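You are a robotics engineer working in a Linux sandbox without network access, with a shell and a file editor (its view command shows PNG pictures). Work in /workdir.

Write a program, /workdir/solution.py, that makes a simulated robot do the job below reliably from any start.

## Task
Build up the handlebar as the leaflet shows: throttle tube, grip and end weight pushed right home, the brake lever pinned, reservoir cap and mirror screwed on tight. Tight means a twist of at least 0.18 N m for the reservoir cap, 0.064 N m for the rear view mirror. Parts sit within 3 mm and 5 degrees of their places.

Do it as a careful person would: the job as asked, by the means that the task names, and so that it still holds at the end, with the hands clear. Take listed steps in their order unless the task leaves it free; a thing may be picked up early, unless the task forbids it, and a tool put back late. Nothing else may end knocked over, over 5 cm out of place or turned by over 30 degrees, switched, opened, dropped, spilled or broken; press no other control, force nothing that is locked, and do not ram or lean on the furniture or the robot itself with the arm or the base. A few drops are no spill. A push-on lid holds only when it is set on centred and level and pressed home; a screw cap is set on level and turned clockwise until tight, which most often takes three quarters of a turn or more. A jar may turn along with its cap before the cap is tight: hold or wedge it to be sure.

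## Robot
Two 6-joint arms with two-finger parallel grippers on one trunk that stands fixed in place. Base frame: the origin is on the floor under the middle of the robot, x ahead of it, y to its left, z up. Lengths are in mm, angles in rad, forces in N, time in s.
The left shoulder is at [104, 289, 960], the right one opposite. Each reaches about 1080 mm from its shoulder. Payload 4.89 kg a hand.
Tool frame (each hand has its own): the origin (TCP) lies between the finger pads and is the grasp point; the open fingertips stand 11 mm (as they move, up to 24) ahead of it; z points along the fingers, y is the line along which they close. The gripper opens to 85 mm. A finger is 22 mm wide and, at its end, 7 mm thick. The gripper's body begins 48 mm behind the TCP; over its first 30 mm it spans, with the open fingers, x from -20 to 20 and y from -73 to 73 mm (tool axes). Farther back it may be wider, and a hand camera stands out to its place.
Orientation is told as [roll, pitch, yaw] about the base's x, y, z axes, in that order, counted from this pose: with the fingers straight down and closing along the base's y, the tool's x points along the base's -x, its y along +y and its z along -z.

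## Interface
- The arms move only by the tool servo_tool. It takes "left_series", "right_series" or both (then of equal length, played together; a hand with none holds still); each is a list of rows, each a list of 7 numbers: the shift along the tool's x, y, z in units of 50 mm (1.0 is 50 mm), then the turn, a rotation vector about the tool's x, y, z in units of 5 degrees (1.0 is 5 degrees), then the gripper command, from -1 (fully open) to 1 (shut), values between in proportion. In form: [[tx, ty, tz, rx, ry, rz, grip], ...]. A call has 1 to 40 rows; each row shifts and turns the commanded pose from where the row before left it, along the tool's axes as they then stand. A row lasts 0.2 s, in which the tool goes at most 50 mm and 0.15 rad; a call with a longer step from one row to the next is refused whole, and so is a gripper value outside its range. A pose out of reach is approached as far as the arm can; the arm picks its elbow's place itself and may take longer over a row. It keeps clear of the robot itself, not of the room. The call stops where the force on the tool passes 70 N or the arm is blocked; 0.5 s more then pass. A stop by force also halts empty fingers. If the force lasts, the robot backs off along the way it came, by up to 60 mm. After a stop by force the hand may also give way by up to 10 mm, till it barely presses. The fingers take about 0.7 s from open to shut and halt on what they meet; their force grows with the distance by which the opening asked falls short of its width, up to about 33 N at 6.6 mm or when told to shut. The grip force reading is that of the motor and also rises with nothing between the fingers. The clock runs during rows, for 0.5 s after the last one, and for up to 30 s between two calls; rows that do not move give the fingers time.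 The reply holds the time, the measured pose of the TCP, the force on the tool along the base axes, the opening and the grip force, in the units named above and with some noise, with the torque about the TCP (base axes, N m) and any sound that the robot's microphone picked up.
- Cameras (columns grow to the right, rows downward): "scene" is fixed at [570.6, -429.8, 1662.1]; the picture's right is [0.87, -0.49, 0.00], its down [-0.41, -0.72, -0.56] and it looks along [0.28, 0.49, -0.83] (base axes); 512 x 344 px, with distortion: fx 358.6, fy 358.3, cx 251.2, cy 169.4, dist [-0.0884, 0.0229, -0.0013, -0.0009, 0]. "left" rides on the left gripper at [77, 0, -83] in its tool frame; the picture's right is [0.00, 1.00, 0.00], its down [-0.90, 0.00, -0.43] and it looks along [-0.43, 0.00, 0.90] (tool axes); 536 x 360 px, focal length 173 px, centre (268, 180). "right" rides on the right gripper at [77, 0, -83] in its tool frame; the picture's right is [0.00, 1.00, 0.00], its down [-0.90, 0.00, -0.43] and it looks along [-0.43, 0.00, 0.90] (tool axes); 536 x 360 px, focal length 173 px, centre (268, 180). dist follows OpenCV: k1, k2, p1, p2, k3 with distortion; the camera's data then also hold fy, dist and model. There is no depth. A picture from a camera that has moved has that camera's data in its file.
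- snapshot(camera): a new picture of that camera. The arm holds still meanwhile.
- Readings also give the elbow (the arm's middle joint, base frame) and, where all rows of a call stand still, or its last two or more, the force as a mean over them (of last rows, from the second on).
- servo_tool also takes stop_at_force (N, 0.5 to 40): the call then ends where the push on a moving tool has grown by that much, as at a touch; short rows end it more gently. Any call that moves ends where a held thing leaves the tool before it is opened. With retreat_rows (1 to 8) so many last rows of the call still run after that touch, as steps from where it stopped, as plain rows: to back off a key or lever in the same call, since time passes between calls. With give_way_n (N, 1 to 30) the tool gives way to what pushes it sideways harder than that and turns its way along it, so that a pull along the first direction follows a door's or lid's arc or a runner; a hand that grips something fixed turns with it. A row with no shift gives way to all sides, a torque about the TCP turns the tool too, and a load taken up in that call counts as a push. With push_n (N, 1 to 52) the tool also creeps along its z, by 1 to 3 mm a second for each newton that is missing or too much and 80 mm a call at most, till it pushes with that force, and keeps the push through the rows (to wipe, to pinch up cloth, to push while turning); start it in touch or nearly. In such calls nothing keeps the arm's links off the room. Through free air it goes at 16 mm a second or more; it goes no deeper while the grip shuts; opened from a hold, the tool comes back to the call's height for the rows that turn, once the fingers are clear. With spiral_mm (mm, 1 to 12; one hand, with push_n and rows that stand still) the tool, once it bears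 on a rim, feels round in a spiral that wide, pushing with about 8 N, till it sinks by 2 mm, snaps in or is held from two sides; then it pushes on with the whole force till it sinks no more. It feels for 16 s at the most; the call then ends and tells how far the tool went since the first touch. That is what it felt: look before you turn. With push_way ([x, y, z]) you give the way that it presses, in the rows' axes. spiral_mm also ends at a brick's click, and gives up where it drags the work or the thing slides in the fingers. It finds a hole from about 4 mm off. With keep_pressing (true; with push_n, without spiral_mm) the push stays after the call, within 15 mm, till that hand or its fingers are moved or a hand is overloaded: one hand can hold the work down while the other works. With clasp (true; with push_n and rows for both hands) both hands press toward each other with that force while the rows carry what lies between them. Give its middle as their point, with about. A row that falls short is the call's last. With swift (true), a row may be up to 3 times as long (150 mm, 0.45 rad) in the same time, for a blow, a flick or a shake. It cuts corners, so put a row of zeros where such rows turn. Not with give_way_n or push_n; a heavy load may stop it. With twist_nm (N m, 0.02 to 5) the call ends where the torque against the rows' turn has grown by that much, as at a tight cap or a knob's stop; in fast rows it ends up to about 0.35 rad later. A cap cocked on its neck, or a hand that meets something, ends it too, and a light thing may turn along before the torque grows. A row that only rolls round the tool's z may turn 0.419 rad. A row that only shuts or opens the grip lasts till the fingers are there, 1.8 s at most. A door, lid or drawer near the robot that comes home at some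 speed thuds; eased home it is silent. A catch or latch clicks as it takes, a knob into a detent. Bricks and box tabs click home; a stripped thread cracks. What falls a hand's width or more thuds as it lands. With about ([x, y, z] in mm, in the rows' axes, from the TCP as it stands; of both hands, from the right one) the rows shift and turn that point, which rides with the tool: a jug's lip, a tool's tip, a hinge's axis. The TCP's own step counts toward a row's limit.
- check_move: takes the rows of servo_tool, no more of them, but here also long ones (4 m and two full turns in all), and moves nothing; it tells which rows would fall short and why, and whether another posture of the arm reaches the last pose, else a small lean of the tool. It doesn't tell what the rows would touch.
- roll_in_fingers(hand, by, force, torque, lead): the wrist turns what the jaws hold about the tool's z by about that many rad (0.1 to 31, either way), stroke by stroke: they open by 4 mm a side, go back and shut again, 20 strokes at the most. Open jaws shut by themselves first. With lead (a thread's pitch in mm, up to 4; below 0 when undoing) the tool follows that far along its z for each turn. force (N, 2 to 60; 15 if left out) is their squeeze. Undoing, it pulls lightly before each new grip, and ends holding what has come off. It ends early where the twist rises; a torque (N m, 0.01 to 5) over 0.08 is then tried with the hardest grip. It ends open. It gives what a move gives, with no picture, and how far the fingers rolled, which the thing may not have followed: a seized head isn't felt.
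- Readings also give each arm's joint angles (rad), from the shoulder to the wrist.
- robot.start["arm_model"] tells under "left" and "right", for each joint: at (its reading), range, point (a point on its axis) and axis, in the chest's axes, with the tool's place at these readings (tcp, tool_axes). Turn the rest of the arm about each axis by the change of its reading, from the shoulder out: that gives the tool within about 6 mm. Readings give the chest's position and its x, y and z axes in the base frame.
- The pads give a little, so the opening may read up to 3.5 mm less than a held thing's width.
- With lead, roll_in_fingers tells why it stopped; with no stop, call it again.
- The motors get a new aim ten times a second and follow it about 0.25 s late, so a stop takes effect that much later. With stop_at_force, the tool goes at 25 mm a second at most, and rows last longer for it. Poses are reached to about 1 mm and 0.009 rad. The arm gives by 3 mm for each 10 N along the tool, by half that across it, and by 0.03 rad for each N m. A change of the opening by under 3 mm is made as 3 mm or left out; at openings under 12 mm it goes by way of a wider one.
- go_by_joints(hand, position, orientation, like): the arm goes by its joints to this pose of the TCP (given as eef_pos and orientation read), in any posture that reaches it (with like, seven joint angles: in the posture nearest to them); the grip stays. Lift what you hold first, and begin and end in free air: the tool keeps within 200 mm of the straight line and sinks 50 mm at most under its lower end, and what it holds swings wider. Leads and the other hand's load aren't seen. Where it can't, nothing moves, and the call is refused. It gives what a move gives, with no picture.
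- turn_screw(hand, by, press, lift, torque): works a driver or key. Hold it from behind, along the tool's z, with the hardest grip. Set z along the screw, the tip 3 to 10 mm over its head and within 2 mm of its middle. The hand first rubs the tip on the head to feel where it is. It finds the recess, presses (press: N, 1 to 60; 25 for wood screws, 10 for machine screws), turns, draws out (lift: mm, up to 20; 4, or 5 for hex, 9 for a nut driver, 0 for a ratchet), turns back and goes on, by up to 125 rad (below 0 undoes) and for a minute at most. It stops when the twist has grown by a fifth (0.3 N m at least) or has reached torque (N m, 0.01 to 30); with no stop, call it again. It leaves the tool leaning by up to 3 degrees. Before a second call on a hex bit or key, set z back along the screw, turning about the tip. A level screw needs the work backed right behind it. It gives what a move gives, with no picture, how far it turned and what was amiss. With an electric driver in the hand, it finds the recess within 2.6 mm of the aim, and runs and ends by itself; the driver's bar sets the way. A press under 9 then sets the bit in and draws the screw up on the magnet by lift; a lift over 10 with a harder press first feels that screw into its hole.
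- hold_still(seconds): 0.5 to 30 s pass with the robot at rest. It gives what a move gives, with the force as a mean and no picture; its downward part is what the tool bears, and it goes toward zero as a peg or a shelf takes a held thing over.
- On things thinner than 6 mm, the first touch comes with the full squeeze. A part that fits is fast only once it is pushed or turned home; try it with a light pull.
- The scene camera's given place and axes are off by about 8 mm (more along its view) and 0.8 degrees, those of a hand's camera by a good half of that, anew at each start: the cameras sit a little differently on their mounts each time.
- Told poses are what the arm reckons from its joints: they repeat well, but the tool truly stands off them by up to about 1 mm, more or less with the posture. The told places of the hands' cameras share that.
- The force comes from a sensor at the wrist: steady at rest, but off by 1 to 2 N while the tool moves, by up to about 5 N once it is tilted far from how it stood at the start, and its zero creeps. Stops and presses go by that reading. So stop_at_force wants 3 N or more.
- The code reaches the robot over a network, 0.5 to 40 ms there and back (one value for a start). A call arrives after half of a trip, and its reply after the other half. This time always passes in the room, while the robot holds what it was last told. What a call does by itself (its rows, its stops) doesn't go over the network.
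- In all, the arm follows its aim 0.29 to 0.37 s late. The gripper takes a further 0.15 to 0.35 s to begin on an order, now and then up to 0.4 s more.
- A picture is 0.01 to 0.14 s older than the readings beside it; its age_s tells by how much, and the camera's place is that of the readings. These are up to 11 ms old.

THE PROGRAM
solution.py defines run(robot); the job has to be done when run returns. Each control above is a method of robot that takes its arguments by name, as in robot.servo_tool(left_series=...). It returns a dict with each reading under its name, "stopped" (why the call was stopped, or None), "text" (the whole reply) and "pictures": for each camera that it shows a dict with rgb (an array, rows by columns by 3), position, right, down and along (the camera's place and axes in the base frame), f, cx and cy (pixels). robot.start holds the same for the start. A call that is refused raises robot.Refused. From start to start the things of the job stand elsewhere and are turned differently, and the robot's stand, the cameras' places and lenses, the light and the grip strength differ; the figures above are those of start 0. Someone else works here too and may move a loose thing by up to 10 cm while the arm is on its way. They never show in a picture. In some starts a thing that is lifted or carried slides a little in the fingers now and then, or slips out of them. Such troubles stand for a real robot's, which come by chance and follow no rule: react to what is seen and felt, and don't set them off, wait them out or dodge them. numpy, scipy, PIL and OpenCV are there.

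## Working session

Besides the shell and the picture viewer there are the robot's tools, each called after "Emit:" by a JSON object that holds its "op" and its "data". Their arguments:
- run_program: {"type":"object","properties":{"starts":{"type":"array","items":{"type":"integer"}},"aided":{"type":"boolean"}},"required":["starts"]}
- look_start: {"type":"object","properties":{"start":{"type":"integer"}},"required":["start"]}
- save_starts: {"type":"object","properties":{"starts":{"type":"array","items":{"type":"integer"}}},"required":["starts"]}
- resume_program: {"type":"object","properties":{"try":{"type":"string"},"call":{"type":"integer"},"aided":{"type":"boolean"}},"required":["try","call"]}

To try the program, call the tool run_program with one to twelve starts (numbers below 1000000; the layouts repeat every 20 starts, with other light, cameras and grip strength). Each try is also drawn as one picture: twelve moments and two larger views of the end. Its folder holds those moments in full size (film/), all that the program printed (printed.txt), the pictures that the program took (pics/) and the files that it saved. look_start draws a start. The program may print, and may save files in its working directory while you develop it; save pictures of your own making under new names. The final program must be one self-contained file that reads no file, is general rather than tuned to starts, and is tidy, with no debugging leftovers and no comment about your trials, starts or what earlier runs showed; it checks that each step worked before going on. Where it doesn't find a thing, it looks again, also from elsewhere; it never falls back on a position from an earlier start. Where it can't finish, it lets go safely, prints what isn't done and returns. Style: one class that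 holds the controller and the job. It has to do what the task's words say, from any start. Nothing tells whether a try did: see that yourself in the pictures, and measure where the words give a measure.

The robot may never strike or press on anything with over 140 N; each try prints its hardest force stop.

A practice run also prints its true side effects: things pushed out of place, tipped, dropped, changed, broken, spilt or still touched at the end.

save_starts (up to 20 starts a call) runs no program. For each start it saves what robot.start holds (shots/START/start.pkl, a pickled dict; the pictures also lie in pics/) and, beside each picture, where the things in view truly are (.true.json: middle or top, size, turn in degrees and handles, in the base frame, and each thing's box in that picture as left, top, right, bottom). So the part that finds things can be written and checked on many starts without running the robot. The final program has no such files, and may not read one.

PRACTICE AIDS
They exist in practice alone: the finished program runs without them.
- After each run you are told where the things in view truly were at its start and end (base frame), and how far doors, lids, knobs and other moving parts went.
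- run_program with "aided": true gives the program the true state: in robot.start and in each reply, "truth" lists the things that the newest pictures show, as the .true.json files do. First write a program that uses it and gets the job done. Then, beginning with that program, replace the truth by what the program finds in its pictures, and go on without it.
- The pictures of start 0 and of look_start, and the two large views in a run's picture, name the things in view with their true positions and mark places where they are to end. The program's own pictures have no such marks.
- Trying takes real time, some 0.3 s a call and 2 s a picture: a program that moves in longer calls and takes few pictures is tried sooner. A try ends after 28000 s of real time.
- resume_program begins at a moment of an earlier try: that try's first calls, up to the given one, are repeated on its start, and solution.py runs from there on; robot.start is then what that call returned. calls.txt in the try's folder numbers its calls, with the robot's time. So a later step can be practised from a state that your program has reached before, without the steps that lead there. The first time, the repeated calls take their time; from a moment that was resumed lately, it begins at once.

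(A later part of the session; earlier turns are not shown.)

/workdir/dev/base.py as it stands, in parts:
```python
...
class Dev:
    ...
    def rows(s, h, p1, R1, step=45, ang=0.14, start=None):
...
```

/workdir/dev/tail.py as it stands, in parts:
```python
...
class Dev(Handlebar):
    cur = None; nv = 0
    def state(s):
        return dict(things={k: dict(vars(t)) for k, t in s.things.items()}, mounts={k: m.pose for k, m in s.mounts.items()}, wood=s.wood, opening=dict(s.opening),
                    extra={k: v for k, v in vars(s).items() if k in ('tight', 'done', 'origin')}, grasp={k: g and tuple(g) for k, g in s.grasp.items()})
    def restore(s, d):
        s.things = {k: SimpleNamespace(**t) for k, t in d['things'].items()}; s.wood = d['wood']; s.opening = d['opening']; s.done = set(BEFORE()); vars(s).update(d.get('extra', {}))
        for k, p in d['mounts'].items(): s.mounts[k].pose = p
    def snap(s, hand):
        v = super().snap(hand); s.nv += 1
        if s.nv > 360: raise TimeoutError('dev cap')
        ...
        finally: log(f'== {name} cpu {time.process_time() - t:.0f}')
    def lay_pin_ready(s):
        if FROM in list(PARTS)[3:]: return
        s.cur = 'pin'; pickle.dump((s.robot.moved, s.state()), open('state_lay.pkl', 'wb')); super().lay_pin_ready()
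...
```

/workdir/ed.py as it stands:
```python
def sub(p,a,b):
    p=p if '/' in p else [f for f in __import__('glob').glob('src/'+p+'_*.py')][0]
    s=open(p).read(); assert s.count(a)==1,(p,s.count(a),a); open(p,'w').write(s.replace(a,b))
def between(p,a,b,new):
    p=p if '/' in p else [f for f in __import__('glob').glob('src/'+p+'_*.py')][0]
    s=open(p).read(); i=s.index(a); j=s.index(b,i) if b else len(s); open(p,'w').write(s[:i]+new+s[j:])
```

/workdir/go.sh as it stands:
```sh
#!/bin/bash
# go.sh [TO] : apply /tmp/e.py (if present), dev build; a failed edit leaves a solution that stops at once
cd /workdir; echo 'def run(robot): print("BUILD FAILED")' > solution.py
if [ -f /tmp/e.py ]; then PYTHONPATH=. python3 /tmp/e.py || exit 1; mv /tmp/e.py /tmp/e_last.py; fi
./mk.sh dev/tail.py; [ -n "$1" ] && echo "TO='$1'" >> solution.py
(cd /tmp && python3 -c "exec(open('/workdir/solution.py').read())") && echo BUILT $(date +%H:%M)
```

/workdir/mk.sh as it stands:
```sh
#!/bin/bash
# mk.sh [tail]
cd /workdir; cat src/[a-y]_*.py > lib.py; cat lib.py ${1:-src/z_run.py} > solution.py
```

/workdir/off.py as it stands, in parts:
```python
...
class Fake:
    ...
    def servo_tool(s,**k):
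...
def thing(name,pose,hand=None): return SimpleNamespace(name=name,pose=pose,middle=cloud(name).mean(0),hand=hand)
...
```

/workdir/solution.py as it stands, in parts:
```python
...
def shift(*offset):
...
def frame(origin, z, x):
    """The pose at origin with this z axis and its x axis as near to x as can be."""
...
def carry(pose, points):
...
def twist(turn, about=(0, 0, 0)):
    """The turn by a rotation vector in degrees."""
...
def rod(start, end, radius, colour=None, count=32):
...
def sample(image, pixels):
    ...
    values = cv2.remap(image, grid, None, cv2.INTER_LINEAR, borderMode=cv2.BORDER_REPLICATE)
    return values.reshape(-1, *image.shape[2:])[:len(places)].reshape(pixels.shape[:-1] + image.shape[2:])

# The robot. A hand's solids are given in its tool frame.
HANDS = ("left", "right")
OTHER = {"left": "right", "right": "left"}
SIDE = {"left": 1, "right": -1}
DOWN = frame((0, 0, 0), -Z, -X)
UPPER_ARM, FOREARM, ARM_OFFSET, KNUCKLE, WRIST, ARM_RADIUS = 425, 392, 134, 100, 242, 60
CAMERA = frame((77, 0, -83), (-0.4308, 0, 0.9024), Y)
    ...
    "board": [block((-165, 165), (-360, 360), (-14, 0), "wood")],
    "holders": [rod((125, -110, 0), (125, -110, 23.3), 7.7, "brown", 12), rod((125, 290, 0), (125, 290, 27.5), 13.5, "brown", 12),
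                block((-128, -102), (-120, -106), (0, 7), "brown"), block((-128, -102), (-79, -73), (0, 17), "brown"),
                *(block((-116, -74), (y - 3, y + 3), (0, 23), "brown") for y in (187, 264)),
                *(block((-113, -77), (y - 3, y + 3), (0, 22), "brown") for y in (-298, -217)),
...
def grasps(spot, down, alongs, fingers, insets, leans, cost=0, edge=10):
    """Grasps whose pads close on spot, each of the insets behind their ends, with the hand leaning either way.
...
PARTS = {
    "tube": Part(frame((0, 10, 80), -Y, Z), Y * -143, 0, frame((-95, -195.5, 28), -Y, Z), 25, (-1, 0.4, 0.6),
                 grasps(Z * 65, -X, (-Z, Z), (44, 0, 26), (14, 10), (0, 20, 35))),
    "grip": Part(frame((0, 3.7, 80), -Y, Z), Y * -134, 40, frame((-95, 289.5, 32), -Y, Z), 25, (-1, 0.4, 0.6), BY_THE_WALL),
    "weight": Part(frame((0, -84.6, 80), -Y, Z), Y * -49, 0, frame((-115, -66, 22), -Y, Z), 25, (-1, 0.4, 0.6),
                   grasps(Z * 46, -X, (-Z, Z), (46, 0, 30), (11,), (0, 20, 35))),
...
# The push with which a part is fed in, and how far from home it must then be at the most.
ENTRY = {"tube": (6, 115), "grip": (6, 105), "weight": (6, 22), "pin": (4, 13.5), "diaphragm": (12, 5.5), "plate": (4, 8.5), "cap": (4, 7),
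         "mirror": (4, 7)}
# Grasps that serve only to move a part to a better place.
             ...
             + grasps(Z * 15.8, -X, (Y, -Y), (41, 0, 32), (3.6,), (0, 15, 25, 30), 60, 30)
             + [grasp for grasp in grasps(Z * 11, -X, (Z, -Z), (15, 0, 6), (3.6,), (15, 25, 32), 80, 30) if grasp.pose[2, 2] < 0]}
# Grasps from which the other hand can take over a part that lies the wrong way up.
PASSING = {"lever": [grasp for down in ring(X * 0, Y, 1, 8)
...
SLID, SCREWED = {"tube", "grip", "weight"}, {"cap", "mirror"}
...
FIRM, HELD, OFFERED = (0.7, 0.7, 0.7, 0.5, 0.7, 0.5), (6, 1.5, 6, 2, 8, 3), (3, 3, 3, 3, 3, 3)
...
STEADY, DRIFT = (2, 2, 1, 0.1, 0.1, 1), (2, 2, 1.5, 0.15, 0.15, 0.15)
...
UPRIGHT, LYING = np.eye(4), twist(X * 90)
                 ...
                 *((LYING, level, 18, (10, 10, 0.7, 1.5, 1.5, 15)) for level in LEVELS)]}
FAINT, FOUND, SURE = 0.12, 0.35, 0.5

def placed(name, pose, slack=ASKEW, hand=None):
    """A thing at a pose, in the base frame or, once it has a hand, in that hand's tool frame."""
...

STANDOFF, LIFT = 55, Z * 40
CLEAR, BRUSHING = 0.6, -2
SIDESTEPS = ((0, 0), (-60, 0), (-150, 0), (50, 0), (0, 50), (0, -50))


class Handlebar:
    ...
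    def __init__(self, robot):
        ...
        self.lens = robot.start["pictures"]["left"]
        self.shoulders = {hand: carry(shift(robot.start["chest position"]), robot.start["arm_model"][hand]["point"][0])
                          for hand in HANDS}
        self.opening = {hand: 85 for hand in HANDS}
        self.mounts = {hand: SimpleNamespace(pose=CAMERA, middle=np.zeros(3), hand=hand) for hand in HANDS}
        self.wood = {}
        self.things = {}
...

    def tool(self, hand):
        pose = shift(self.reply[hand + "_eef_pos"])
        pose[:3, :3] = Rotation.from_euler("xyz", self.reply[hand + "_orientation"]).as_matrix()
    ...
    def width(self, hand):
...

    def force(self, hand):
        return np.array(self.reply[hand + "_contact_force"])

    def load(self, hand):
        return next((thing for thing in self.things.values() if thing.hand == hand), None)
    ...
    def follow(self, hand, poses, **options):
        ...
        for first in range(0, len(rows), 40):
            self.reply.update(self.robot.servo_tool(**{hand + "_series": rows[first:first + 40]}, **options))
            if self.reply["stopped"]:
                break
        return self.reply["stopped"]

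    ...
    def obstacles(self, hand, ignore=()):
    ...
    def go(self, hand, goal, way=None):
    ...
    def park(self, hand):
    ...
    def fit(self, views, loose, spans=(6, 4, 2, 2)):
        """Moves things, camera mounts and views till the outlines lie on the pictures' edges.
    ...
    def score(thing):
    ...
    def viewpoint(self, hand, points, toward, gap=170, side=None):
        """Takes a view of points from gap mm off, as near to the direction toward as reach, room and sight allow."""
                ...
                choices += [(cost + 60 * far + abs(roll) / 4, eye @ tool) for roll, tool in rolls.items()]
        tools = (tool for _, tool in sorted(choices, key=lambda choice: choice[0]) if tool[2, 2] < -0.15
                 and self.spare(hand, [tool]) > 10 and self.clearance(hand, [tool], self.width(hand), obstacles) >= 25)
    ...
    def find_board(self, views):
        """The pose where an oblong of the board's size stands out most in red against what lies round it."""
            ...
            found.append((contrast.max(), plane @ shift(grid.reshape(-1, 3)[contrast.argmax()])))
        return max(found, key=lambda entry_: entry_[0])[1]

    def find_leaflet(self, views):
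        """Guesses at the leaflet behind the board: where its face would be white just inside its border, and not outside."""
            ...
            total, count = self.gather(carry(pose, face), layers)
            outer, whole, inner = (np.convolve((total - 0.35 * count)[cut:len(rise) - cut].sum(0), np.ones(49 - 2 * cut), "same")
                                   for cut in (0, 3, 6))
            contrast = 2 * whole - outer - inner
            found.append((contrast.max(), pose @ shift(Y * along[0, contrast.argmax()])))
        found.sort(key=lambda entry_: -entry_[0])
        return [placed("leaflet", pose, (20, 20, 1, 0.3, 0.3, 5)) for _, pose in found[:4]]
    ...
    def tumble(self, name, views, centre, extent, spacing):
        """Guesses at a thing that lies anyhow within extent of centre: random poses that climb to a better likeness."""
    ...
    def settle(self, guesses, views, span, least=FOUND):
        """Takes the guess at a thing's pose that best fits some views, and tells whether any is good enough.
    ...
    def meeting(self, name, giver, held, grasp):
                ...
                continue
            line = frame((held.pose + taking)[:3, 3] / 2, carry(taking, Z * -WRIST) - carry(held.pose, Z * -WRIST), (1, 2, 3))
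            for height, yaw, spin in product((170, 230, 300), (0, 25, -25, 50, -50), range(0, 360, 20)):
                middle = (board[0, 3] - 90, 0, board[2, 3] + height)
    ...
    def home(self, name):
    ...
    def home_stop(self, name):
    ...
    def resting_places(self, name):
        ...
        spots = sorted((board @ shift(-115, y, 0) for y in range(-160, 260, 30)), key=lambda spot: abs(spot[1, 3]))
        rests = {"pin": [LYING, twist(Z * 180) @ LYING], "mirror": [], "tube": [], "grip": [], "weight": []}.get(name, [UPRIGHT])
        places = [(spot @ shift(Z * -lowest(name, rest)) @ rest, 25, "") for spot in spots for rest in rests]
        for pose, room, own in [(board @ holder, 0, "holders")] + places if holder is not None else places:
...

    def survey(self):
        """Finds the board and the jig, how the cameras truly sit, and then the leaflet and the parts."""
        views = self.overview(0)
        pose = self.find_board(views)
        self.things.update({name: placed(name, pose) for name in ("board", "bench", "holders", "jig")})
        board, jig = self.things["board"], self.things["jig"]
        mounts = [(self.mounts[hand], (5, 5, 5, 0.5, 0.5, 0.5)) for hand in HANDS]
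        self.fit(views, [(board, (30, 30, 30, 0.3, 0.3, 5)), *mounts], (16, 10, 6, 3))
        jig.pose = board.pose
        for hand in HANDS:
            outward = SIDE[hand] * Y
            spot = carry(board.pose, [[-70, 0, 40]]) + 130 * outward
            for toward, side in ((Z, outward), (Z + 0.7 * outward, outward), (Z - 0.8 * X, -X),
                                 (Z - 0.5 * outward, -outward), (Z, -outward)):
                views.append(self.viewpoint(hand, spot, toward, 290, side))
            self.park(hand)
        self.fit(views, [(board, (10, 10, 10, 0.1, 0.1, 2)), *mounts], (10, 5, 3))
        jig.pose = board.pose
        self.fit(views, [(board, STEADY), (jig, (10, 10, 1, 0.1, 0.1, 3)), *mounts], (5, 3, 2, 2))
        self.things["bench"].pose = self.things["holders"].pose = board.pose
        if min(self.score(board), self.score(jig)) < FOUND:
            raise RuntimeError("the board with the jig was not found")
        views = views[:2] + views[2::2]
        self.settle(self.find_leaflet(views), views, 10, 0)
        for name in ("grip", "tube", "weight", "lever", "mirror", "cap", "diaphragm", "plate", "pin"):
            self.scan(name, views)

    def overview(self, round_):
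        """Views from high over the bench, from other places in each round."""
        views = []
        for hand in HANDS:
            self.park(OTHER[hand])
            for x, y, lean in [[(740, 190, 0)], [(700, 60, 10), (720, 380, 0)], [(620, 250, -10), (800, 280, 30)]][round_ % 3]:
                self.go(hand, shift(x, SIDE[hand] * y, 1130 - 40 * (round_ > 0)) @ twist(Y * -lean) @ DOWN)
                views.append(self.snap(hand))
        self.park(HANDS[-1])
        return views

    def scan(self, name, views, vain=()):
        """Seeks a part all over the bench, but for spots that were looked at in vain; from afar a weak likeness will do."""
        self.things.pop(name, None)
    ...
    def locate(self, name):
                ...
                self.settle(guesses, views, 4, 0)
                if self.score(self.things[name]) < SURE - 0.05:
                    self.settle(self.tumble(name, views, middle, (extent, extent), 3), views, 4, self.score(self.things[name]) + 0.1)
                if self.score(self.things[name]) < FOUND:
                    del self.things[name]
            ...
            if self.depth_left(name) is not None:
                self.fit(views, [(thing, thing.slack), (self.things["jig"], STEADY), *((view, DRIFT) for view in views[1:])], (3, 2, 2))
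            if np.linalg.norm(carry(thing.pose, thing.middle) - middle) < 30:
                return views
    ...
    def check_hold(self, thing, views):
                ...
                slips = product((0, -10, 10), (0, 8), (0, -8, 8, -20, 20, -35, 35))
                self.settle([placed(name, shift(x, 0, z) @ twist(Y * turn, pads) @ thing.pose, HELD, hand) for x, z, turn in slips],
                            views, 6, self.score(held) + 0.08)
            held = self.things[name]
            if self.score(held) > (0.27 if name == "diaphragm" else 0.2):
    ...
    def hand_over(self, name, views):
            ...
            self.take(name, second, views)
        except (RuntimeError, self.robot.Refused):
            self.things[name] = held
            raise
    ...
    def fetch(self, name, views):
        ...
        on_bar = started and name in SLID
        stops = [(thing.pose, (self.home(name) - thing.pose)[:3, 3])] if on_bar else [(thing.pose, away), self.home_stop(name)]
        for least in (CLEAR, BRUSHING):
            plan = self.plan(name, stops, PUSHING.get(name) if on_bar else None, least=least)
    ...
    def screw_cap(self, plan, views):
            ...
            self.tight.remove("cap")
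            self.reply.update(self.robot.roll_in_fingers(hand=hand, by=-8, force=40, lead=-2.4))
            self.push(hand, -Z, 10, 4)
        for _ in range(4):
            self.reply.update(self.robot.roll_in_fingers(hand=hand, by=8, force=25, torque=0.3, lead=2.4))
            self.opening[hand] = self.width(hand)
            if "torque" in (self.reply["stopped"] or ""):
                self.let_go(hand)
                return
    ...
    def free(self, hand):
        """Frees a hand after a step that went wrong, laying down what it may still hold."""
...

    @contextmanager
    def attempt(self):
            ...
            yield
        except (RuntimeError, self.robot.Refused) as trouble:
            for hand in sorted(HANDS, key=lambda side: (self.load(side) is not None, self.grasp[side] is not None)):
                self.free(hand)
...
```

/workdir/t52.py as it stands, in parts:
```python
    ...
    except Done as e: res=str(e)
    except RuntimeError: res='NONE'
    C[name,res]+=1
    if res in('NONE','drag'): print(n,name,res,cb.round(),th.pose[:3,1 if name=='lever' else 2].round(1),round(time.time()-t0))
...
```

```bash
cd /workdir; cp -r src /tmp/src_before_tidy; cat > /tmp/e.py <<'EOF'
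from ed import *
sub('b', '''    "holders": [rod((125, -110, 0), (125, -110, 23.3), 7.7, "brown", 12), rod((125, 290, 0), (125, 290, 27.5), 13.5, "brown", 12),
''', '''    "holders": [rod((125, -110, 0), (125, -110, 23.3), 7.7, "brown", 12),
                rod((125, 290, 0), (125, 290, 27.5), 13.5, "brown", 12),
''')
sub('b', '''image.shape[2:])

# The robot.''', '''image.shape[2:])


# The robot.''')
sub('c', '''ENTRY = {"tube": (6, 115), "grip": (6, 105), "weight": (6, 22), "pin": (4, 13.5), "diaphragm": (12, 5.5), "plate": (4, 8.5), "cap": (4, 7),
         "mirror": (4, 7)}''', '''ENTRY = {"tube": (6, 115), "grip": (6, 105), "weight": (6, 22), "pin": (4, 13.5), "diaphragm": (12, 5.5),
         "plate": (4, 8.5), "cap": (4, 7), "mirror": (4, 7)}''')
sub('c', '''             + [grasp for grasp in grasps(Z * 11, -X, (Z, -Z), (15, 0, 6), (3.6,), (15, 25, 32), 80, 30) if grasp.pose[2, 2] < 0]}''',
'''             + [grasp for grasp in grasps(Z * 11, -X, (Z, -Z), (15, 0, 6), (3.6,), (15, 25, 32), 80, 30)
                if grasp.pose[2, 2] < 0]}''')
sub('c', '''STANDOFF, LIFT = 55, Z * 40
CLEAR, BRUSHING = 0.6, -2
SIDESTEPS''', '''# How far a hand waits before a part, how high it lifts one, the least gaps it keeps, and its detours round obstacles.
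STANDOFF, LIFT = 55, Z * 40
CLEAR, BRUSHING = 0.6, -2
SIDESTEPS''')
sub('c', 'FAINT, FOUND, SURE =', '# How well an outline has to fit the pictures.\nFAINT, FOUND, SURE =')
sub('d', '''        self.shoulders = {hand: carry(shift(robot.start["chest position"]), robot.start["arm_model"][hand]["point"][0])
                          for hand in HANDS}
''', '''        chest = shift(robot.start["chest position"])
        self.shoulders = {hand: carry(chest, robot.start["arm_model"][hand]["point"][0]) for hand in HANDS}
''')
sub('d', 'self.wood = {}', 'self.wood = {hand: np.full(3, 128.0) for hand in HANDS}')
sub('d', '''    def tool(self, hand):
''', '''    def call(self, control, **arguments):
        """Works a control of the robot, keeps its readings and tells why it stopped short, if it did."""
        try:
            self.reply.update(control(**arguments))
        except self.robot.Refused as refusal:
            raise RuntimeError(f"a move was refused ({refusal})") from refusal
        return self.reply["stopped"]

    def tool(self, hand):
''')
sub('d', '''            self.reply.update(self.robot.servo_tool(**{hand + "_series": rows[first:first + 40]}, **options))
            if self.reply["stopped"]:
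                break
''', '''            if self.call(self.robot.servo_tool, **{hand + "_series": rows[first:first + 40]}, **options):
                break
''')
sub('d', '''    def force(self, hand):
        return np.array(self.reply[hand + "_contact_force"])

''', '')
sub('dev/tail.py', '''    cur = None; nv = 0
''', '''    cur = None; nv = 0
    def force(s, hand): return np.array(s.reply[hand + "_contact_force"])
''')
sub('e', '''            outer, whole, inner = (np.convolve((total - 0.35 * count)[cut:len(rise) - cut].sum(0), np.ones(49 - 2 * cut), "same")
                                   for cut in (0, 3, 6))
''', '''            white = total - 0.35 * count
            outer, whole, inner = (np.convolve(white[cut:len(rise) - cut].sum(0), np.ones(49 - 2 * cut), "same")
                                   for cut in (0, 3, 6))
''')
sub('e', 'key=lambda entry_: entry_[0])[1]', 'key=lambda guess: guess[0])[1]')
sub('e', 'key=lambda entry_: -entry_[0])', 'key=lambda guess: -guess[0])')
sub('g', 'key=lambda entry_: entry_[0])', 'key=lambda choice: choice[0])')
sub('f', '''            line = frame((held.pose + taking)[:3, 3] / 2, carry(taking, Z * -WRIST) - carry(held.pose, Z * -WRIST), (1, 2, 3))
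''', '''            wrists = carry(taking, Z * -WRIST) - carry(held.pose, Z * -WRIST)
            line = frame((held.pose + taking)[:3, 3] / 2, wrists, X + 2 * Y + 3 * Z)
''')
sub('f', '''        rests = {"pin": [LYING, twist(Z * 180) @ LYING], "mirror": [], "tube": [], "grip": [], "weight": []}.get(name, [UPRIGHT])
''', '''        rests = [LYING, twist(Z * 180) @ LYING] if name == "pin" else [] if name in SLID | {"mirror"} else [UPRIGHT]
''')
between('g', '    def survey(self):', '    def scan(self', '''    def survey(self):
        """Finds the board with the jig, and then the leaflet and the parts."""
        views = next(filter(None, map(self.find_jig, range(len(LOOKOUTS)))), None)
        if views is None:
            raise RuntimeError("the board with the jig was not found")
        self.settle(self.find_leaflet(views), views, 10, 0)
        for name in ("grip", "tube", "weight", "lever", "mirror", "cap", "diaphragm", "plate", "pin"):
            self.scan(name, views)

    def find_jig(self, round_):
        """Finds the board, the jig and how the cameras truly sit. Gives views of them, or None if they do not fit."""
        high, near = self.overview(round_), []
        for mount in self.mounts.values():
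            mount.pose = CAMERA
        pose = self.find_board(high)
        self.things.update({name: placed(name, pose) for name in ("board", "bench", "holders", "jig")})
        board, jig = self.things["board"], self.things["jig"]
        mounts = [(self.mounts[hand], (5, 5, 5, 0.5, 0.5, 0.5)) for hand in HANDS]
        self.fit(high, [(board, (30, 30, 30, 0.3, 0.3, 5)), *mounts], (16, 10, 6, 3))
        jig.pose = board.pose
        for hand in HANDS:
            outward = SIDE[hand] * Y
            spot = carry(board.pose, [[-70, 0, 40]]) + 130 * outward
            for toward, side in ((Z, outward), (Z + 0.7 * outward, outward), (Z - 0.8 * X, -X),
                                 (Z - 0.5 * outward, -outward), (Z, -outward)):
                with suppress(RuntimeError):
                    near.append(self.viewpoint(hand, spot, toward, 290, side))
            self.park(hand)
        self.fit(high + near, [(board, (10, 10, 10, 0.1, 0.1, 2)), *mounts], (10, 5, 3))
        jig.pose = board.pose
        self.fit(high + near, [(board, STEADY), (jig, (10, 10, 1, 0.1, 0.1, 3)), *mounts], (5, 3, 2, 2))
        self.things["bench"].pose = self.things["holders"].pose = board.pose
        return high + near[::2] if min(self.score(board), self.score(jig)) >= FOUND else None

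    def overview(self, round_):
        """Views from high over the bench, from other places in each round."""
        views = []
        for hand in HANDS:
            self.park(OTHER[hand])
            for x, y, lean in LOOKOUTS[round_ % len(LOOKOUTS)]:
                self.go(hand, shift(x, SIDE[hand] * y, 1130 - 40 * (round_ > 0)) @ twist(Y * -lean) @ DOWN)
                views.append(self.snap(hand))
        self.park(HANDS[-1])
        return views

''')
sub('c', '''(0, 50), (0, -50))''', '''(0, 50), (0, -50))
# Where the left hand looks over the bench from, round by round: x, y and its lean. The right one mirrors it.
LOOKOUTS = ([(740, 190, 0)], [(700, 60, 10), (720, 380, 0)], [(620, 250, -10), (800, 280, 30)])''')
sub('g', '''        outward = SIDE[hand] * Y
        return [self.viewpoint(hand, points, toward, gap, -X) for toward in (Z - 0.9 * X - 0.3 * outward, Z + 0.2 * X, Z + outward)]
''', '''        outward = SIDE[hand] * Y
        return [self.viewpoint(hand, points, toward, gap, -X)
                for toward in (Z - 0.9 * X - 0.3 * outward, Z + 0.2 * X, Z + outward)]
''')
sub('g', '''                if self.score(self.things[name]) < SURE - 0.05:
                    self.settle(self.tumble(name, views, middle, (extent, extent), 3), views, 4, self.score(self.things[name]) + 0.1)
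''', '''                score = self.score(self.things[name])
                if score < SURE - 0.05:
                    self.settle(self.tumble(name, views, middle, (extent, extent), 3), views, 4, score + 0.1)
''')
sub('g', '''                self.fit(views, [(thing, thing.slack), (self.things["jig"], STEADY), *((view, DRIFT) for view in views[1:])], (3, 2, 2))
''', '''                drifts = [(view, DRIFT) for view in views[1:]]
                self.fit(views, [(thing, thing.slack), (self.things["jig"], STEADY), *drifts], (3, 2, 2))
''')
sub('g', '''                self.settle([placed(name, shift(x, 0, z) @ twist(Y * turn, pads) @ thing.pose, HELD, hand) for x, z, turn in slips],
                            views, 6, self.score(held) + 0.08)
''', '''                poses = [shift(x, 0, z) @ twist(Y * turn, pads) @ thing.pose for x, z, turn in slips]
                self.settle([placed(name, pose, HELD, hand) for pose in poses], views, 6, self.score(held) + 0.08)
''')
sub('g', '''        stops = [(thing.pose, (self.home(name) - thing.pose)[:3, 3])] if on_bar else [(thing.pose, away), self.home_stop(name)]
''', '''        rest_of_way = (self.home(name) - thing.pose)[:3, 3]
        stops = [(thing.pose, rest_of_way)] if on_bar else [(thing.pose, away), self.home_stop(name)]
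''')
sub('g', '''        except (RuntimeError, self.robot.Refused):
            self.things[name] = held''', '''        except RuntimeError:
            self.things[name] = held''')
sub('g', '''            self.reply.update(self.robot.roll_in_fingers(hand=hand, by=-8, force=40, lead=-2.4))
''', '''            self.call(self.robot.roll_in_fingers, hand=hand, by=-8, force=40, lead=-2.4)
''')
sub('g', '''            self.reply.update(self.robot.roll_in_fingers(hand=hand, by=8, force=25, torque=0.3, lead=2.4))
            self.opening[hand] = self.width(hand)
            if "torque" in (self.reply["stopped"] or ""):
''', '''            stopped = self.call(self.robot.roll_in_fingers, hand=hand, by=8, force=25, torque=0.3, lead=2.4)
            self.opening[hand] = self.width(hand)
            if "torque" in (stopped or ""):
''')
between('g', '    @contextmanager', '    def lay_pin_ready', '''    def clear_hands(self):
        """Frees and parks both hands, one that holds a part last."""
        for hand in sorted(HANDS, key=lambda side: (self.load(side) is not None, self.grasp[side] is not None)):
            with suppress(RuntimeError):
                self.free(hand)
                self.park(hand)

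    @contextmanager
    def attempt(self):
        """Clears the hands after a step that went wrong, and gives up where the same keeps going wrong."""
        try:
            yield
        except RuntimeError as trouble:
            self.troubles[str(trouble)] += 1
            if self.troubles[str(trouble)] > 5:
                raise
            print(f"Trying anew: {trouble}.")
            self.clear_hands()

''')
between('g', '        except (RuntimeError, self.robot.Refused) as trouble:\n            print(f"Stopped', None, '''        except RuntimeError as trouble:
            print(f"Stopped: {trouble}. Not done: {', '.join(name for name in PARTS if name not in self.done)}.")
        self.clear_hands()
''')
EOF
./go.sh; ./mk.sh; awk 'length>125{print FILENAME": "FNR": "length}' solution.py; grep -n "Refused\|self\.force(" solution.py; tail -30 solution.py; python3 - <<'EOF'
import ast,re,builtins
s=open('/workdir/solution.py').read(); t=ast.parse(s)
defs=[n.name for n in ast.walk(t) if isinstance(n,(ast.FunctionDef,ast.ClassDef))]
tops=[x.id for n in t.body if isinstance(n,ast.Assign) for tg in n.targets for x in ast.walk(tg) if isinstance(x,ast.Name)]
imps=[a.asname or a.name for n in t.body if isinstance(n,(ast.Import,ast.ImportFrom)) for a in n.names]
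print('unused',[d for d in defs+tops+imps if len(re.findall(r'\b'+d+r'\b',s))<2])
stores={n.id for n in ast.walk(t) if isinstance(n,ast.Name) and isinstance(n.ctx,ast.Store)}|{a.arg for n in ast.walk(t) if isinstance(n,ast.arguments) for a in n.args+n.kwonlyargs+[x for x in (n.vararg,n.kwarg) if x]}|{n.name for n in ast.walk(t) if isinstance(n,ast.ExceptHandler)}
print('undefined',{n.id for n in ast.walk(t) if isinstance(n,ast.Name)}-stores-set(defs)-set(imps)-set(dir(builtins)))
attrs={n.attr for n in ast.walk(t) if isinstance(n,ast.Attribute) and isinstance(n.value,ast.Name) and n.value.id=='self'}
sets={n.attr for n in ast.walk(t) if isinstance(n,ast.Attribute) and isinstance(n.ctx,ast.Store)}
print('self?',attrs-sets-set(defs))
EOF
```

```text
solution.py: 370: 139
solution.py: 377: 130
solution.py: 812: 129
solution.py: 992: 126
solution.py: 1016: 129
solution.py: 1058: 127
solution.py: 1083: 132
solution.py: 1101: 133
solution.py: 1108: 136
solution.py: 1204: 132
solution.py: 1429: 127
1283:        except (RuntimeError, self.robot.Refused):
1544:        except (RuntimeError, self.robot.Refused) as trouble:
1596:        except (RuntimeError, self.robot.Refused) as trouble:
                if started and name in SCREWED and (name in self.tight or self.offset(name)[1] < 4.5):
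                    self.screw(name, views)
                elif started and name in ("pin", "diaphragm", "plate") and last != "press":
                    last = "press"
                    self.press(name)
                elif name == "pin" and not started and last == "fetch":
                    last = "check the lever"
                    self.done.discard("lever")
                    self.build("lever")
                else:
                    last = "fetch"
                    self.fetch(name, views)
        raise RuntimeError(f"the {name} is not in its place")

    def run(self):
        try:
            self.survey()
            for name in PARTS:
                if name == "lever":
                    self.lay_pin_ready()
                self.build(name)
        except (RuntimeError, self.robot.Refused) as trouble:
            print(f"Stopped: {trouble}. Not done: {', '.join(name for name in PARTS if name not in self.done)}.")
        for hand in HANDS:
            with suppress(RuntimeError):
                self.park(hand)


def run(robot):
    Handlebar(robot).run()
unused ['__init__']
undefined set()
self? set()Traceback (most recent call last):
  File "/tmp/e.py", line 6, in <module>
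    sub('b', '''image.shape[2:])
    ~~~^^^^^^^^^^^^^^^^^^^^^^^^^
    
    
    ...<2 lines>...
    
    
    # The robot.''')
    ^^^^^^^^^^^^^^^^
  File "/workdir/ed.py", line 3, in sub
    s=open(p).read(); assert s.count(a)==1,(p,s.count(a),a); open(p,'w').write(s.replace(a,b))
                             ^^^^^^^^^^^^^
AssertionError: ('src/b_shapes.py', 0, 'image.shape[2:])\n\n# The robot.')
```

```bash
cd /workdir; cp /tmp/src_before_tidy/* src/; python3 - <<'EOF'
s=open('/tmp/e.py').read()
i=s.index("sub('b', '''image.shape[2:])"); j=s.index("sub('c', '''ENTRY")
open('/tmp/e.py','w').write(s[:i]+s[j:])
p='/workdir/src/a_geo.py'; a=open(p).read().replace('\n\n\n\ndef','\n\n\ndef'); open(p,'w').write(a)
p='/workdir/src/b_shapes.py'; a=open(p).read(); open(p,'w').write('\n\n'+a.lstrip('\n'))
EOF
./go.sh; ./mk.sh; awk 'length>125{print FILENAME": "FNR": "length}' solution.py; grep -n "Refused\|self\.force(" solution.py; tail -16 solution.py; cat > lint.py <<'EOF'
import ast,re,builtins
s=open('/workdir/solution.py').read(); t=ast.parse(s)
defs=[n.name for n in ast.walk(t) if isinstance(n,(ast.FunctionDef,ast.ClassDef))]
tops=[x.id for n in t.body if isinstance(n,ast.Assign) for tg in n.targets for x in ast.walk(tg) if isinstance(x,ast.Name)]
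imps=[a.asname or a.name for n in t.body if isinstance(n,(ast.Import,ast.ImportFrom)) for a in n.names]
print('unused',[d for d in defs+tops+imps if len(re.findall(r'\b'+d+r'\b',s))<2])
stores={n.id for n in ast.walk(t) if isinstance(n,ast.Name) and isinstance(n.ctx,ast.Store)}|{a.arg for n in ast.walk(t) if isinstance(n,ast.arguments) for a in n.args+n.kwonlyargs+[x for x in (n.vararg,n.kwarg) if x]}|{n.name for n in ast.walk(t) if isinstance(n,ast.ExceptHandler)}
print('undefined',{n.id for n in ast.walk(t) if isinstance(n,ast.Name)}-stores-set(defs)-set(imps)-set(dir(builtins)))
attrs={n.attr for n in ast.walk(t) if isinstance(n,ast.Attribute) and isinstance(n.value,ast.Name) and n.value.id=='self'}
sets={n.attr for n in ast.walk(t) if isinstance(n,ast.Attribute) and isinstance(n.ctx,ast.Store)}
print('self?',attrs-sets-set(defs))
print('blank runs',[s[:m.start()].count('\n') for m in re.finditer(r'\n{4,}',s)], 'tight defs',[s[:m.start()].count('\n') for m in re.finditer(r'[^\n]\n\n(def|class|@)',s)])
EOF
python3 lint.py
```

```text
BUILT 09:51
463:        except self.robot.Refused as refusal:
        raise RuntimeError(f"the {name} is not in its place")

    def run(self):
        try:
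            self.survey()
            for name in PARTS:
                if name == "lever":
                    self.lay_pin_ready()
                self.build(name)
        except RuntimeError as trouble:
            print(f"Stopped: {trouble}. Not done: {', '.join(name for name in PARTS if name not in self.done)}.")
        self.clear_hands()


def run(robot):
    Handlebar(robot).run()
unused ['__init__']
undefined set()
self? set()
blank runs [] tight defs []
```

Emit:
{"op": "run_program", "data": {"starts": [100,101,102,103,104,105,106,107,108,109,110,111], "aided": false}}

```text
start 100: the program ran to its end; ended at 1196 s after 518 calls; force stops 0; side effects: none; picture: runs/071_start100/film.png
truly, at the start (base frame, mm): throttle tube middle [709.0, -188.0, 782.0], turned -39.0 degrees; rubber grip middle [709.0, 300.0, 786.0], turned -119.0 degrees; bar end weight middle [689.0, -26.0, 776.0], turned -93.0 degrees; brake lever middle [911.0, -165.0, 770.0], turned -90.0 degrees; rubber diaphragm middle [915.0, 468.0, 746.0], turned -140.0 degrees; diaphragm plate middle [793.0, 416.0, 759.0], turned -26.0 degrees; reservoir cap middle [835.0, 324.0, 763.0], turned -99.0 degrees; rear view mirror middle [929.0, 365.0, 835.0], turned -90.0 degrees; handlebar middle [819.0, 96.0, 812.0], turned -90.0 degrees
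truly, at the end (base frame, mm): rubber grip middle [802.0, 14.0, 833.0], turned 49.0 degrees; bar end weight middle [802.0, -45.0, 833.0], turned 90.0 degrees; brake lever middle [853.0, 49.0, 832.0], turned -90.0 degrees; pivot pin middle [842.0, 119.0, 839.0], turned 42.0 degrees; reservoir cap middle [846.0, 180.0, 871.0], turned -119.0 degrees; rear view mirror middle [802.0, 149.0, 937.0], turned -90.0 degrees

start 101: the program ran to its end; ended at 1173 s after 488 calls; force stops 0; side effects: none; picture: runs/071_start101/film.png
truly, at the start (base frame, mm): throttle tube middle [709.0, -337.0, 782.0], turned -33.0 degrees; rubber grip middle [709.0, 151.0, 786.0], turned -122.0 degrees; bar end weight middle [689.0, -176.0, 776.0], turned -92.0 degrees; brake lever middle [911.0, -315.0, 770.0], turned -90.0 degrees; pivot pin middle [904.0, -121.0, 760.0], turned -121.0 degrees; rubber diaphragm middle [731.0, 291.0, 754.0], turned 31.0 degrees; diaphragm plate middle [645.0, 178.0, 759.0], turned -144.0 degrees; reservoir cap middle [869.0, 145.0, 763.0], turned -90.0 degrees; rear view mirror middle [929.0, 215.0, 835.0], turned -90.0 degrees; handlebar middle [819.0, -54.0, 812.0], turned -90.0 degrees
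truly, at the end (base frame, mm): rubber grip middle [803.0, -135.0, 833.0], turned 127.0 degrees; bar end weight middle [803.0, -194.0, 833.0], turned 90.0 degrees; brake lever middle [854.0, -99.0, 832.0], turned -90.0 degrees; pivot pin middle [842.0, -29.0, 839.0], turned 100.0 degrees; reservoir cap middle [847.0, 31.0, 871.0], turned -117.0 degrees; rear view mirror middle [803.0, 0.0, 937.0], turned -90.0 degrees
Trying anew: the fingers met something before the pin.

start 102: the program ran to its end; ended at 1090 s after 449 calls; force stops 0; side effects: none; picture: runs/071_start102/film.png
truly, at the start (base frame, mm): throttle tube middle [709.0, -387.0, 782.0], turned -38.0 degrees; rubber grip middle [709.0, 101.0, 786.0], turned -120.0 degrees; bar end weight middle [689.0, -226.0, 776.0], turned -92.0 degrees; brake lever middle [911.0, -365.0, 770.0], turned -90.0 degrees; pivot pin middle [972.0, -292.0, 756.0], turned -57.0 degrees; rubber diaphragm middle [792.0, 83.0, 760.0], turned 144.0 degrees; diaphragm plate middle [802.0, 273.0, 745.0], turned -21.0 degrees; reservoir cap middle [870.0, 125.0, 763.0], turned -131.0 degrees; rear view mirror middle [929.0, 165.0, 835.0], turned -90.0 degrees; handlebar board middle [804.0, -130.0, 761.0], turned -90.0 degrees
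truly, at the end (base frame, mm): rubber grip middle [803.0, -185.0, 833.0], turned 131.0 degrees; bar end weight middle [803.0, -244.0, 833.0], turned 90.0 degrees; brake lever middle [854.0, -149.0, 832.0], turned -91.0 degrees; pivot pin middle [843.0, -79.0, 839.0], turned -46.0 degrees; reservoir cap middle [847.0, -19.0, 871.0], turned -149.0 degrees; rear view mirror middle [803.0, -50.0, 937.0], turned -90.0 degrees

start 103: the program ran to its end; ended at 1122 s after 460 calls; force stops 0; side effects: none; picture: runs/071_start103/film.png
truly, at the start (base frame, mm): throttle tube middle [709.0, -288.0, 782.0], turned -33.0 degrees; rubber grip middle [709.0, 200.0, 786.0], turned -122.0 degrees; bar end weight middle [689.0, -126.0, 776.0], turned -92.0 degrees; brake lever middle [911.0, -265.0, 770.0], turned -90.0 degrees; pivot pin middle [962.0, -172.0, 760.0], turned 159.0 degrees; rubber diaphragm middle [633.0, 224.0, 756.0], turned -3.0 degrees; diaphragm plate middle [812.0, 353.0, 745.0], turned 56.0 degrees; reservoir cap middle [835.0, 207.0, 763.0], turned 39.0 degrees; rear view mirror middle [929.0, 265.0, 835.0], turned -90.0 degrees
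truly, at the end (base frame, mm): rubber grip middle [803.0, -86.0, 833.0], turned 131.0 degrees; bar end weight middle [803.0, -145.0, 833.0], turned 90.0 degrees; brake lever middle [854.0, -50.0, 832.0], turned -91.0 degrees; pivot pin middle [843.0, 20.0, 839.0], turned -180.0 degrees; reservoir cap middle [847.0, 80.0, 871.0], turned 52.0 degrees; rear view mirror middle [803.0, 49.0, 937.0], turned -90.0 degrees

start 104: the program ran to its end; ended at 1512 s after 681 calls; force stops 0; side effects: none; picture: runs/071_start104/film.png
truly, at the start (base frame, mm): throttle tube middle [709.0, -288.0, 782.0], turned -34.0 degrees; rubber grip middle [709.0, 200.0, 786.0], turned -122.0 degrees; bar end weight middle [689.0, -126.0, 776.0], turned -92.0 degrees; brake lever middle [911.0, -265.0, 770.0], turned -90.0 degrees; pivot pin middle [957.0, -104.0, 760.0], turned 149.0 degrees; rubber diaphragm middle [632.0, 263.0, 755.0], turned -83.0 degrees; diaphragm plate middle [765.0, 299.0, 759.0], turned 94.0 degrees; reservoir cap middle [867.0, 219.0, 763.0], turned 4.0 degrees; rear view mirror middle [929.0, 265.0, 835.0], turned -90.0 degrees
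truly, at the end (base frame, mm): rubber grip middle [804.0, -87.0, 833.0], turned 0.0 degrees; bar end weight middle [804.0, -146.0, 833.0], turned -174.0 degrees; brake lever middle [855.0, -51.0, 832.0], turned -91.0 degrees; pivot pin middle [844.0, 19.0, 839.0], turned 178.0 degrees; reservoir cap middle [848.0, 79.0, 871.0], turned -14.0 degrees; rear view mirror middle [804.0, 48.0, 937.0], turned -90.0 degrees
Trying anew: the tube is not in the right hand.
Trying anew: the right hand did not get where it was sent (stopped in row 6 (right hand): the held thing left the tool; the commanded pose is now the measured one).
Trying anew: the weight is not in the right hand.
Trying anew: the right hand did not get where it was sent (stopped in row 6 (right hand): the held thing left the tool; the commanded pose is now the measured one).
Trying anew: the right hand did not get where it was sent (stopped in row 17 (right hand): the held thing left the tool; the commanded pose is now the measured one).
Trying anew: the lever is not in the right hand.
Trying anew: the right hand did not get where it was sent (stopped in row 9 (right hand): the held thing left the tool; the commanded pose is now the measured one).
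Trying anew: the diaphragm is not in the left hand.

start 105: the program ran to its end; ended at 1239 s after 530 calls; force stops 0; side effects: none; picture: runs/071_start105/film.png
truly, at the start (base frame, mm): throttle tube middle [709.0, -288.0, 782.0], turned -39.0 degrees; rubber grip middle [709.0, 200.0, 786.0], turned -120.0 degrees; bar end weight middle [689.0, -126.0, 776.0], turned -93.0 degrees; brake lever middle [911.0, -265.0, 770.0], turned -90.0 degrees; pivot pin middle [962.0, -107.0, 760.0], turned 85.0 degrees; rubber diaphragm middle [937.0, 175.0, 760.0], turned 76.0 degrees; diaphragm plate middle [714.0, 325.0, 759.0], turned 153.0 degrees; reservoir cap middle [853.0, 209.0, 763.0], turned -169.0 degrees; rear view mirror middle [929.0, 265.0, 835.0], turned -90.0 degrees; handlebar middle [819.0, -4.0, 812.0], turned -90.0 degrees
truly, at the end (base frame, mm): rubber grip middle [803.0, -86.0, 833.0], turned 49.0 degrees; bar end weight middle [803.0, -145.0, 833.0], turned 90.0 degrees; brake lever middle [854.0, -50.0, 832.0], turned -91.0 degrees; pivot pin middle [843.0, 20.0, 839.0], turned 19.0 degrees; reservoir cap middle [847.0, 80.0, 871.0], turned -155.0 degrees; rear view mirror middle [803.0, 49.0, 937.0], turned -90.0 degrees
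Trying anew: the diaphragm is not in the left hand.
Trying anew: the left hand did not get where it was sent (stopped in row 9 (left hand): the held thing left the tool; the commanded pose is now the measured one).

start 106: the program ran to its end; ended at 1204 s after 513 calls; force stops 0; side effects: none; picture: runs/071_start106/film.png
truly, at the start (base frame, mm): throttle tube middle [709.0, -287.0, 782.0], turned -39.0 degrees; rubber grip middle [709.0, 201.0, 786.0], turned -120.0 degrees; bar end weight middle [689.0, -126.0, 776.0], turned -92.0 degrees; brake lever middle [911.0, -265.0, 770.0], turned -90.0 degrees; pivot pin middle [960.0, -124.0, 760.0], turned -147.0 degrees; rubber diaphragm middle [642.0, 260.0, 760.0], turned 79.0 degrees; diaphragm plate middle [843.0, 317.0, 759.0], turned -171.0 degrees; reservoir cap middle [864.0, 249.0, 763.0], turned 152.0 degrees; rear view mirror middle [929.0, 265.0, 835.0], turned -90.0 degrees
truly, at the end (base frame, mm): rubber grip middle [803.0, -85.0, 833.0], turned 3.0 degrees; bar end weight middle [803.0, -145.0, 833.0], turned 90.0 degrees; brake lever middle [854.0, -50.0, 832.0], turned -91.0 degrees; pivot pin middle [843.0, 20.0, 839.0], turned 178.0 degrees; reservoir cap middle [847.0, 80.0, 871.0], turned 117.0 degrees; rear view mirror middle [803.0, 49.0, 937.0], turned -90.0 degrees
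Trying anew: the diaphragm is not in the left hand.

start 107: the program ran to its end; ended at 1352 s after 581 calls; force stops 0; side effects: none; picture: runs/071_start107/film.png
truly, at the start (base frame, mm): throttle tube middle [709.0, -387.0, 782.0], turned -33.0 degrees; rubber grip middle [709.0, 101.0, 786.0], turned -122.0 degrees; bar end weight middle [689.0, -226.0, 776.0], turned -92.0 degrees; brake lever middle [911.0, -365.0, 770.0], turned -90.0 degrees; pivot pin middle [939.0, -212.0, 760.0], turned -54.0 degrees; rubber diaphragm middle [718.0, 237.0, 755.0], turned -115.0 degrees; diaphragm plate middle [876.0, 195.0, 759.0], turned -170.0 degrees; reservoir cap middle [869.0, 95.0, 763.0], turned -90.0 degrees; rear view mirror middle [929.0, 165.0, 835.0], turned -90.0 degrees
truly, at the end (base frame, mm): rubber grip middle [803.0, -186.0, 833.0], turned 120.0 degrees; bar end weight middle [803.0, -245.0, 833.0], turned 90.0 degrees; brake lever middle [854.0, -150.0, 832.0], turned -90.0 degrees; pivot pin middle [843.0, -80.0, 839.0], turned 45.0 degrees; reservoir cap middle [847.0, -20.0, 871.0], turned -172.0 degrees; rear view mirror middle [803.0, -51.0, 937.0], turned -90.0 degrees
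Trying anew: the right hand did not get where it was sent (stopped in row 22 (right hand): the held thing left the tool; the commanded pose is now the measured one).
Trying anew: the right hand did not get where it was sent (stopped in row 7 (right hand): the held thing left the tool; the commanded pose is now the measured one).

start 108: the program ran to its end; ended at 1017 s after 439 calls; force stops 0; side effects: none; picture: runs/071_start108/film.png
truly, at the start (base frame, mm): throttle tube middle [709.0, -287.0, 782.0], turned -40.0 degrees; rubber grip middle [709.0, 201.0, 786.0], turned -119.0 degrees; bar end weight middle [689.0, -126.0, 776.0], turned -93.0 degrees; brake lever middle [911.0, -265.0, 770.0], turned -90.0 degrees; pivot pin middle [976.0, -170.0, 756.0], turned 6.0 degrees; rubber diaphragm middle [823.0, 374.0, 746.0], turned 80.0 degrees; diaphragm plate middle [645.0, 134.0, 759.0], turned -64.0 degrees; reservoir cap middle [850.0, 238.0, 763.0], turned -58.0 degrees; rear view mirror middle [929.0, 265.0, 835.0], turned -90.0 degrees
truly, at the end (base frame, mm): rubber grip middle [804.0, -85.0, 833.0], turned 180.0 degrees; bar end weight middle [804.0, -145.0, 833.0], turned 90.0 degrees; brake lever middle [854.0, -50.0, 832.0], turned -90.0 degrees; pivot pin middle [843.0, 20.0, 839.0], turned 13.0 degrees; reservoir cap middle [847.0, 80.0, 871.0], turned -44.0 degrees; rear view mirror middle [803.0, 49.0, 937.0], turned -90.0 degrees

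start 109: the program ran to its end; ended at 1047 s after 442 calls; force stops 0; side effects: none; picture: runs/071_start109/film.png
truly, at the start (base frame, mm): throttle tube middle [709.0, -287.0, 782.0], turned -39.0 degrees; rubber grip middle [709.0, 201.0, 786.0], turned -119.0 degrees; bar end weight middle [689.0, -126.0, 776.0], turned -93.0 degrees; brake lever middle [911.0, -265.0, 770.0], turned -90.0 degrees; pivot pin middle [974.0, -115.0, 756.0], turned -118.0 degrees; rubber diaphragm middle [777.0, 249.0, 760.0], turned -164.0 degrees; diaphragm plate middle [813.0, 320.0, 759.0], turned 178.0 degrees; reservoir cap middle [869.0, 195.0, 763.0], turned -90.0 degrees; rear view mirror middle [929.0, 265.0, 835.0], turned -90.0 degrees; handlebar middle [819.0, -4.0, 812.0], turned -90.0 degrees; handlebar board middle [804.0, -30.0, 761.0], turned -90.0 degrees
truly, at the end (base frame, mm): rubber grip middle [804.0, -85.0, 833.0], turned 132.0 degrees; bar end weight middle [804.0, -144.0, 833.0], turned 90.0 degrees; brake lever middle [855.0, -50.0, 832.0], turned -90.0 degrees; pivot pin middle [844.0, 21.0, 839.0], turned -119.0 degrees; reservoir cap middle [848.0, 80.0, 871.0], turned -130.0 degrees; rear view mirror middle [804.0, 49.0, 937.0], turned -89.0 degrees

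start 110: the program ran to its end; ended at 1134 s after 463 calls; force stops 0; side effects: none; picture: runs/071_start110/film.png
truly, at the start (base frame, mm): throttle tube middle [709.0, -287.0, 782.0], turned -35.0 degrees; rubber grip middle [709.0, 201.0, 786.0], turned -120.0 degrees; bar end weight middle [689.0, -126.0, 776.0], turned -92.0 degrees; brake lever middle [911.0, -265.0, 770.0], turned -90.0 degrees; pivot pin middle [1009.0, -123.0, 746.0], turned 82.0 degrees; rubber diaphragm middle [886.0, 373.0, 746.0], turned 59.0 degrees; diaphragm plate middle [879.0, 256.0, 759.0], turned -79.0 degrees; reservoir cap middle [843.0, 186.0, 763.0], turned -77.0 degrees; rear view mirror middle [929.0, 265.0, 835.0], turned -90.0 degrees
truly, at the end (base frame, mm): rubber grip middle [804.0, -86.0, 833.0], turned 131.0 degrees; bar end weight middle [804.0, -145.0, 833.0], turned 90.0 degrees; brake lever middle [855.0, -50.0, 832.0], turned -90.0 degrees; pivot pin middle [844.0, 20.0, 839.0], turned -5.0 degrees; reservoir cap middle [848.0, 80.0, 871.0], turned -105.0 degrees; rear view mirror middle [804.0, 49.0, 937.0], turned -90.0 degrees

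start 111: the program ran to its end; ended at 1149 s after 466 calls; force stops 0; side effects: none; picture: runs/071_start111/film.png
truly, at the start (base frame, mm): throttle tube middle [709.0, -387.0, 782.0], turned -39.0 degrees; rubber grip middle [709.0, 101.0, 786.0], turned -119.0 degrees; bar end weight middle [689.0, -226.0, 776.0], turned -93.0 degrees; brake lever middle [911.0, -365.0, 770.0], turned -90.0 degrees; pivot pin middle [907.0, -216.0, 760.0], turned -132.0 degrees; rubber diaphragm middle [773.0, 103.0, 760.0], turned -104.0 degrees; diaphragm plate middle [805.0, 224.0, 759.0], turned 171.0 degrees; reservoir cap middle [877.0, 102.0, 763.0], turned 96.0 degrees; rear view mirror middle [929.0, 165.0, 835.0], turned -90.0 degrees
truly, at the end (base frame, mm): rubber grip middle [804.0, -185.0, 833.0], turned 179.0 degrees; bar end weight middle [803.0, -244.0, 833.0], turned 90.0 degrees; brake lever middle [855.0, -150.0, 832.0], turned -91.0 degrees; pivot pin middle [844.0, -80.0, 839.0], turned -126.0 degrees; reservoir cap middle [848.0, -19.0, 871.0], turned 81.0 degrees; rear view mirror middle [804.0, -50.0, 937.0], turned -90.0 degrees
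```

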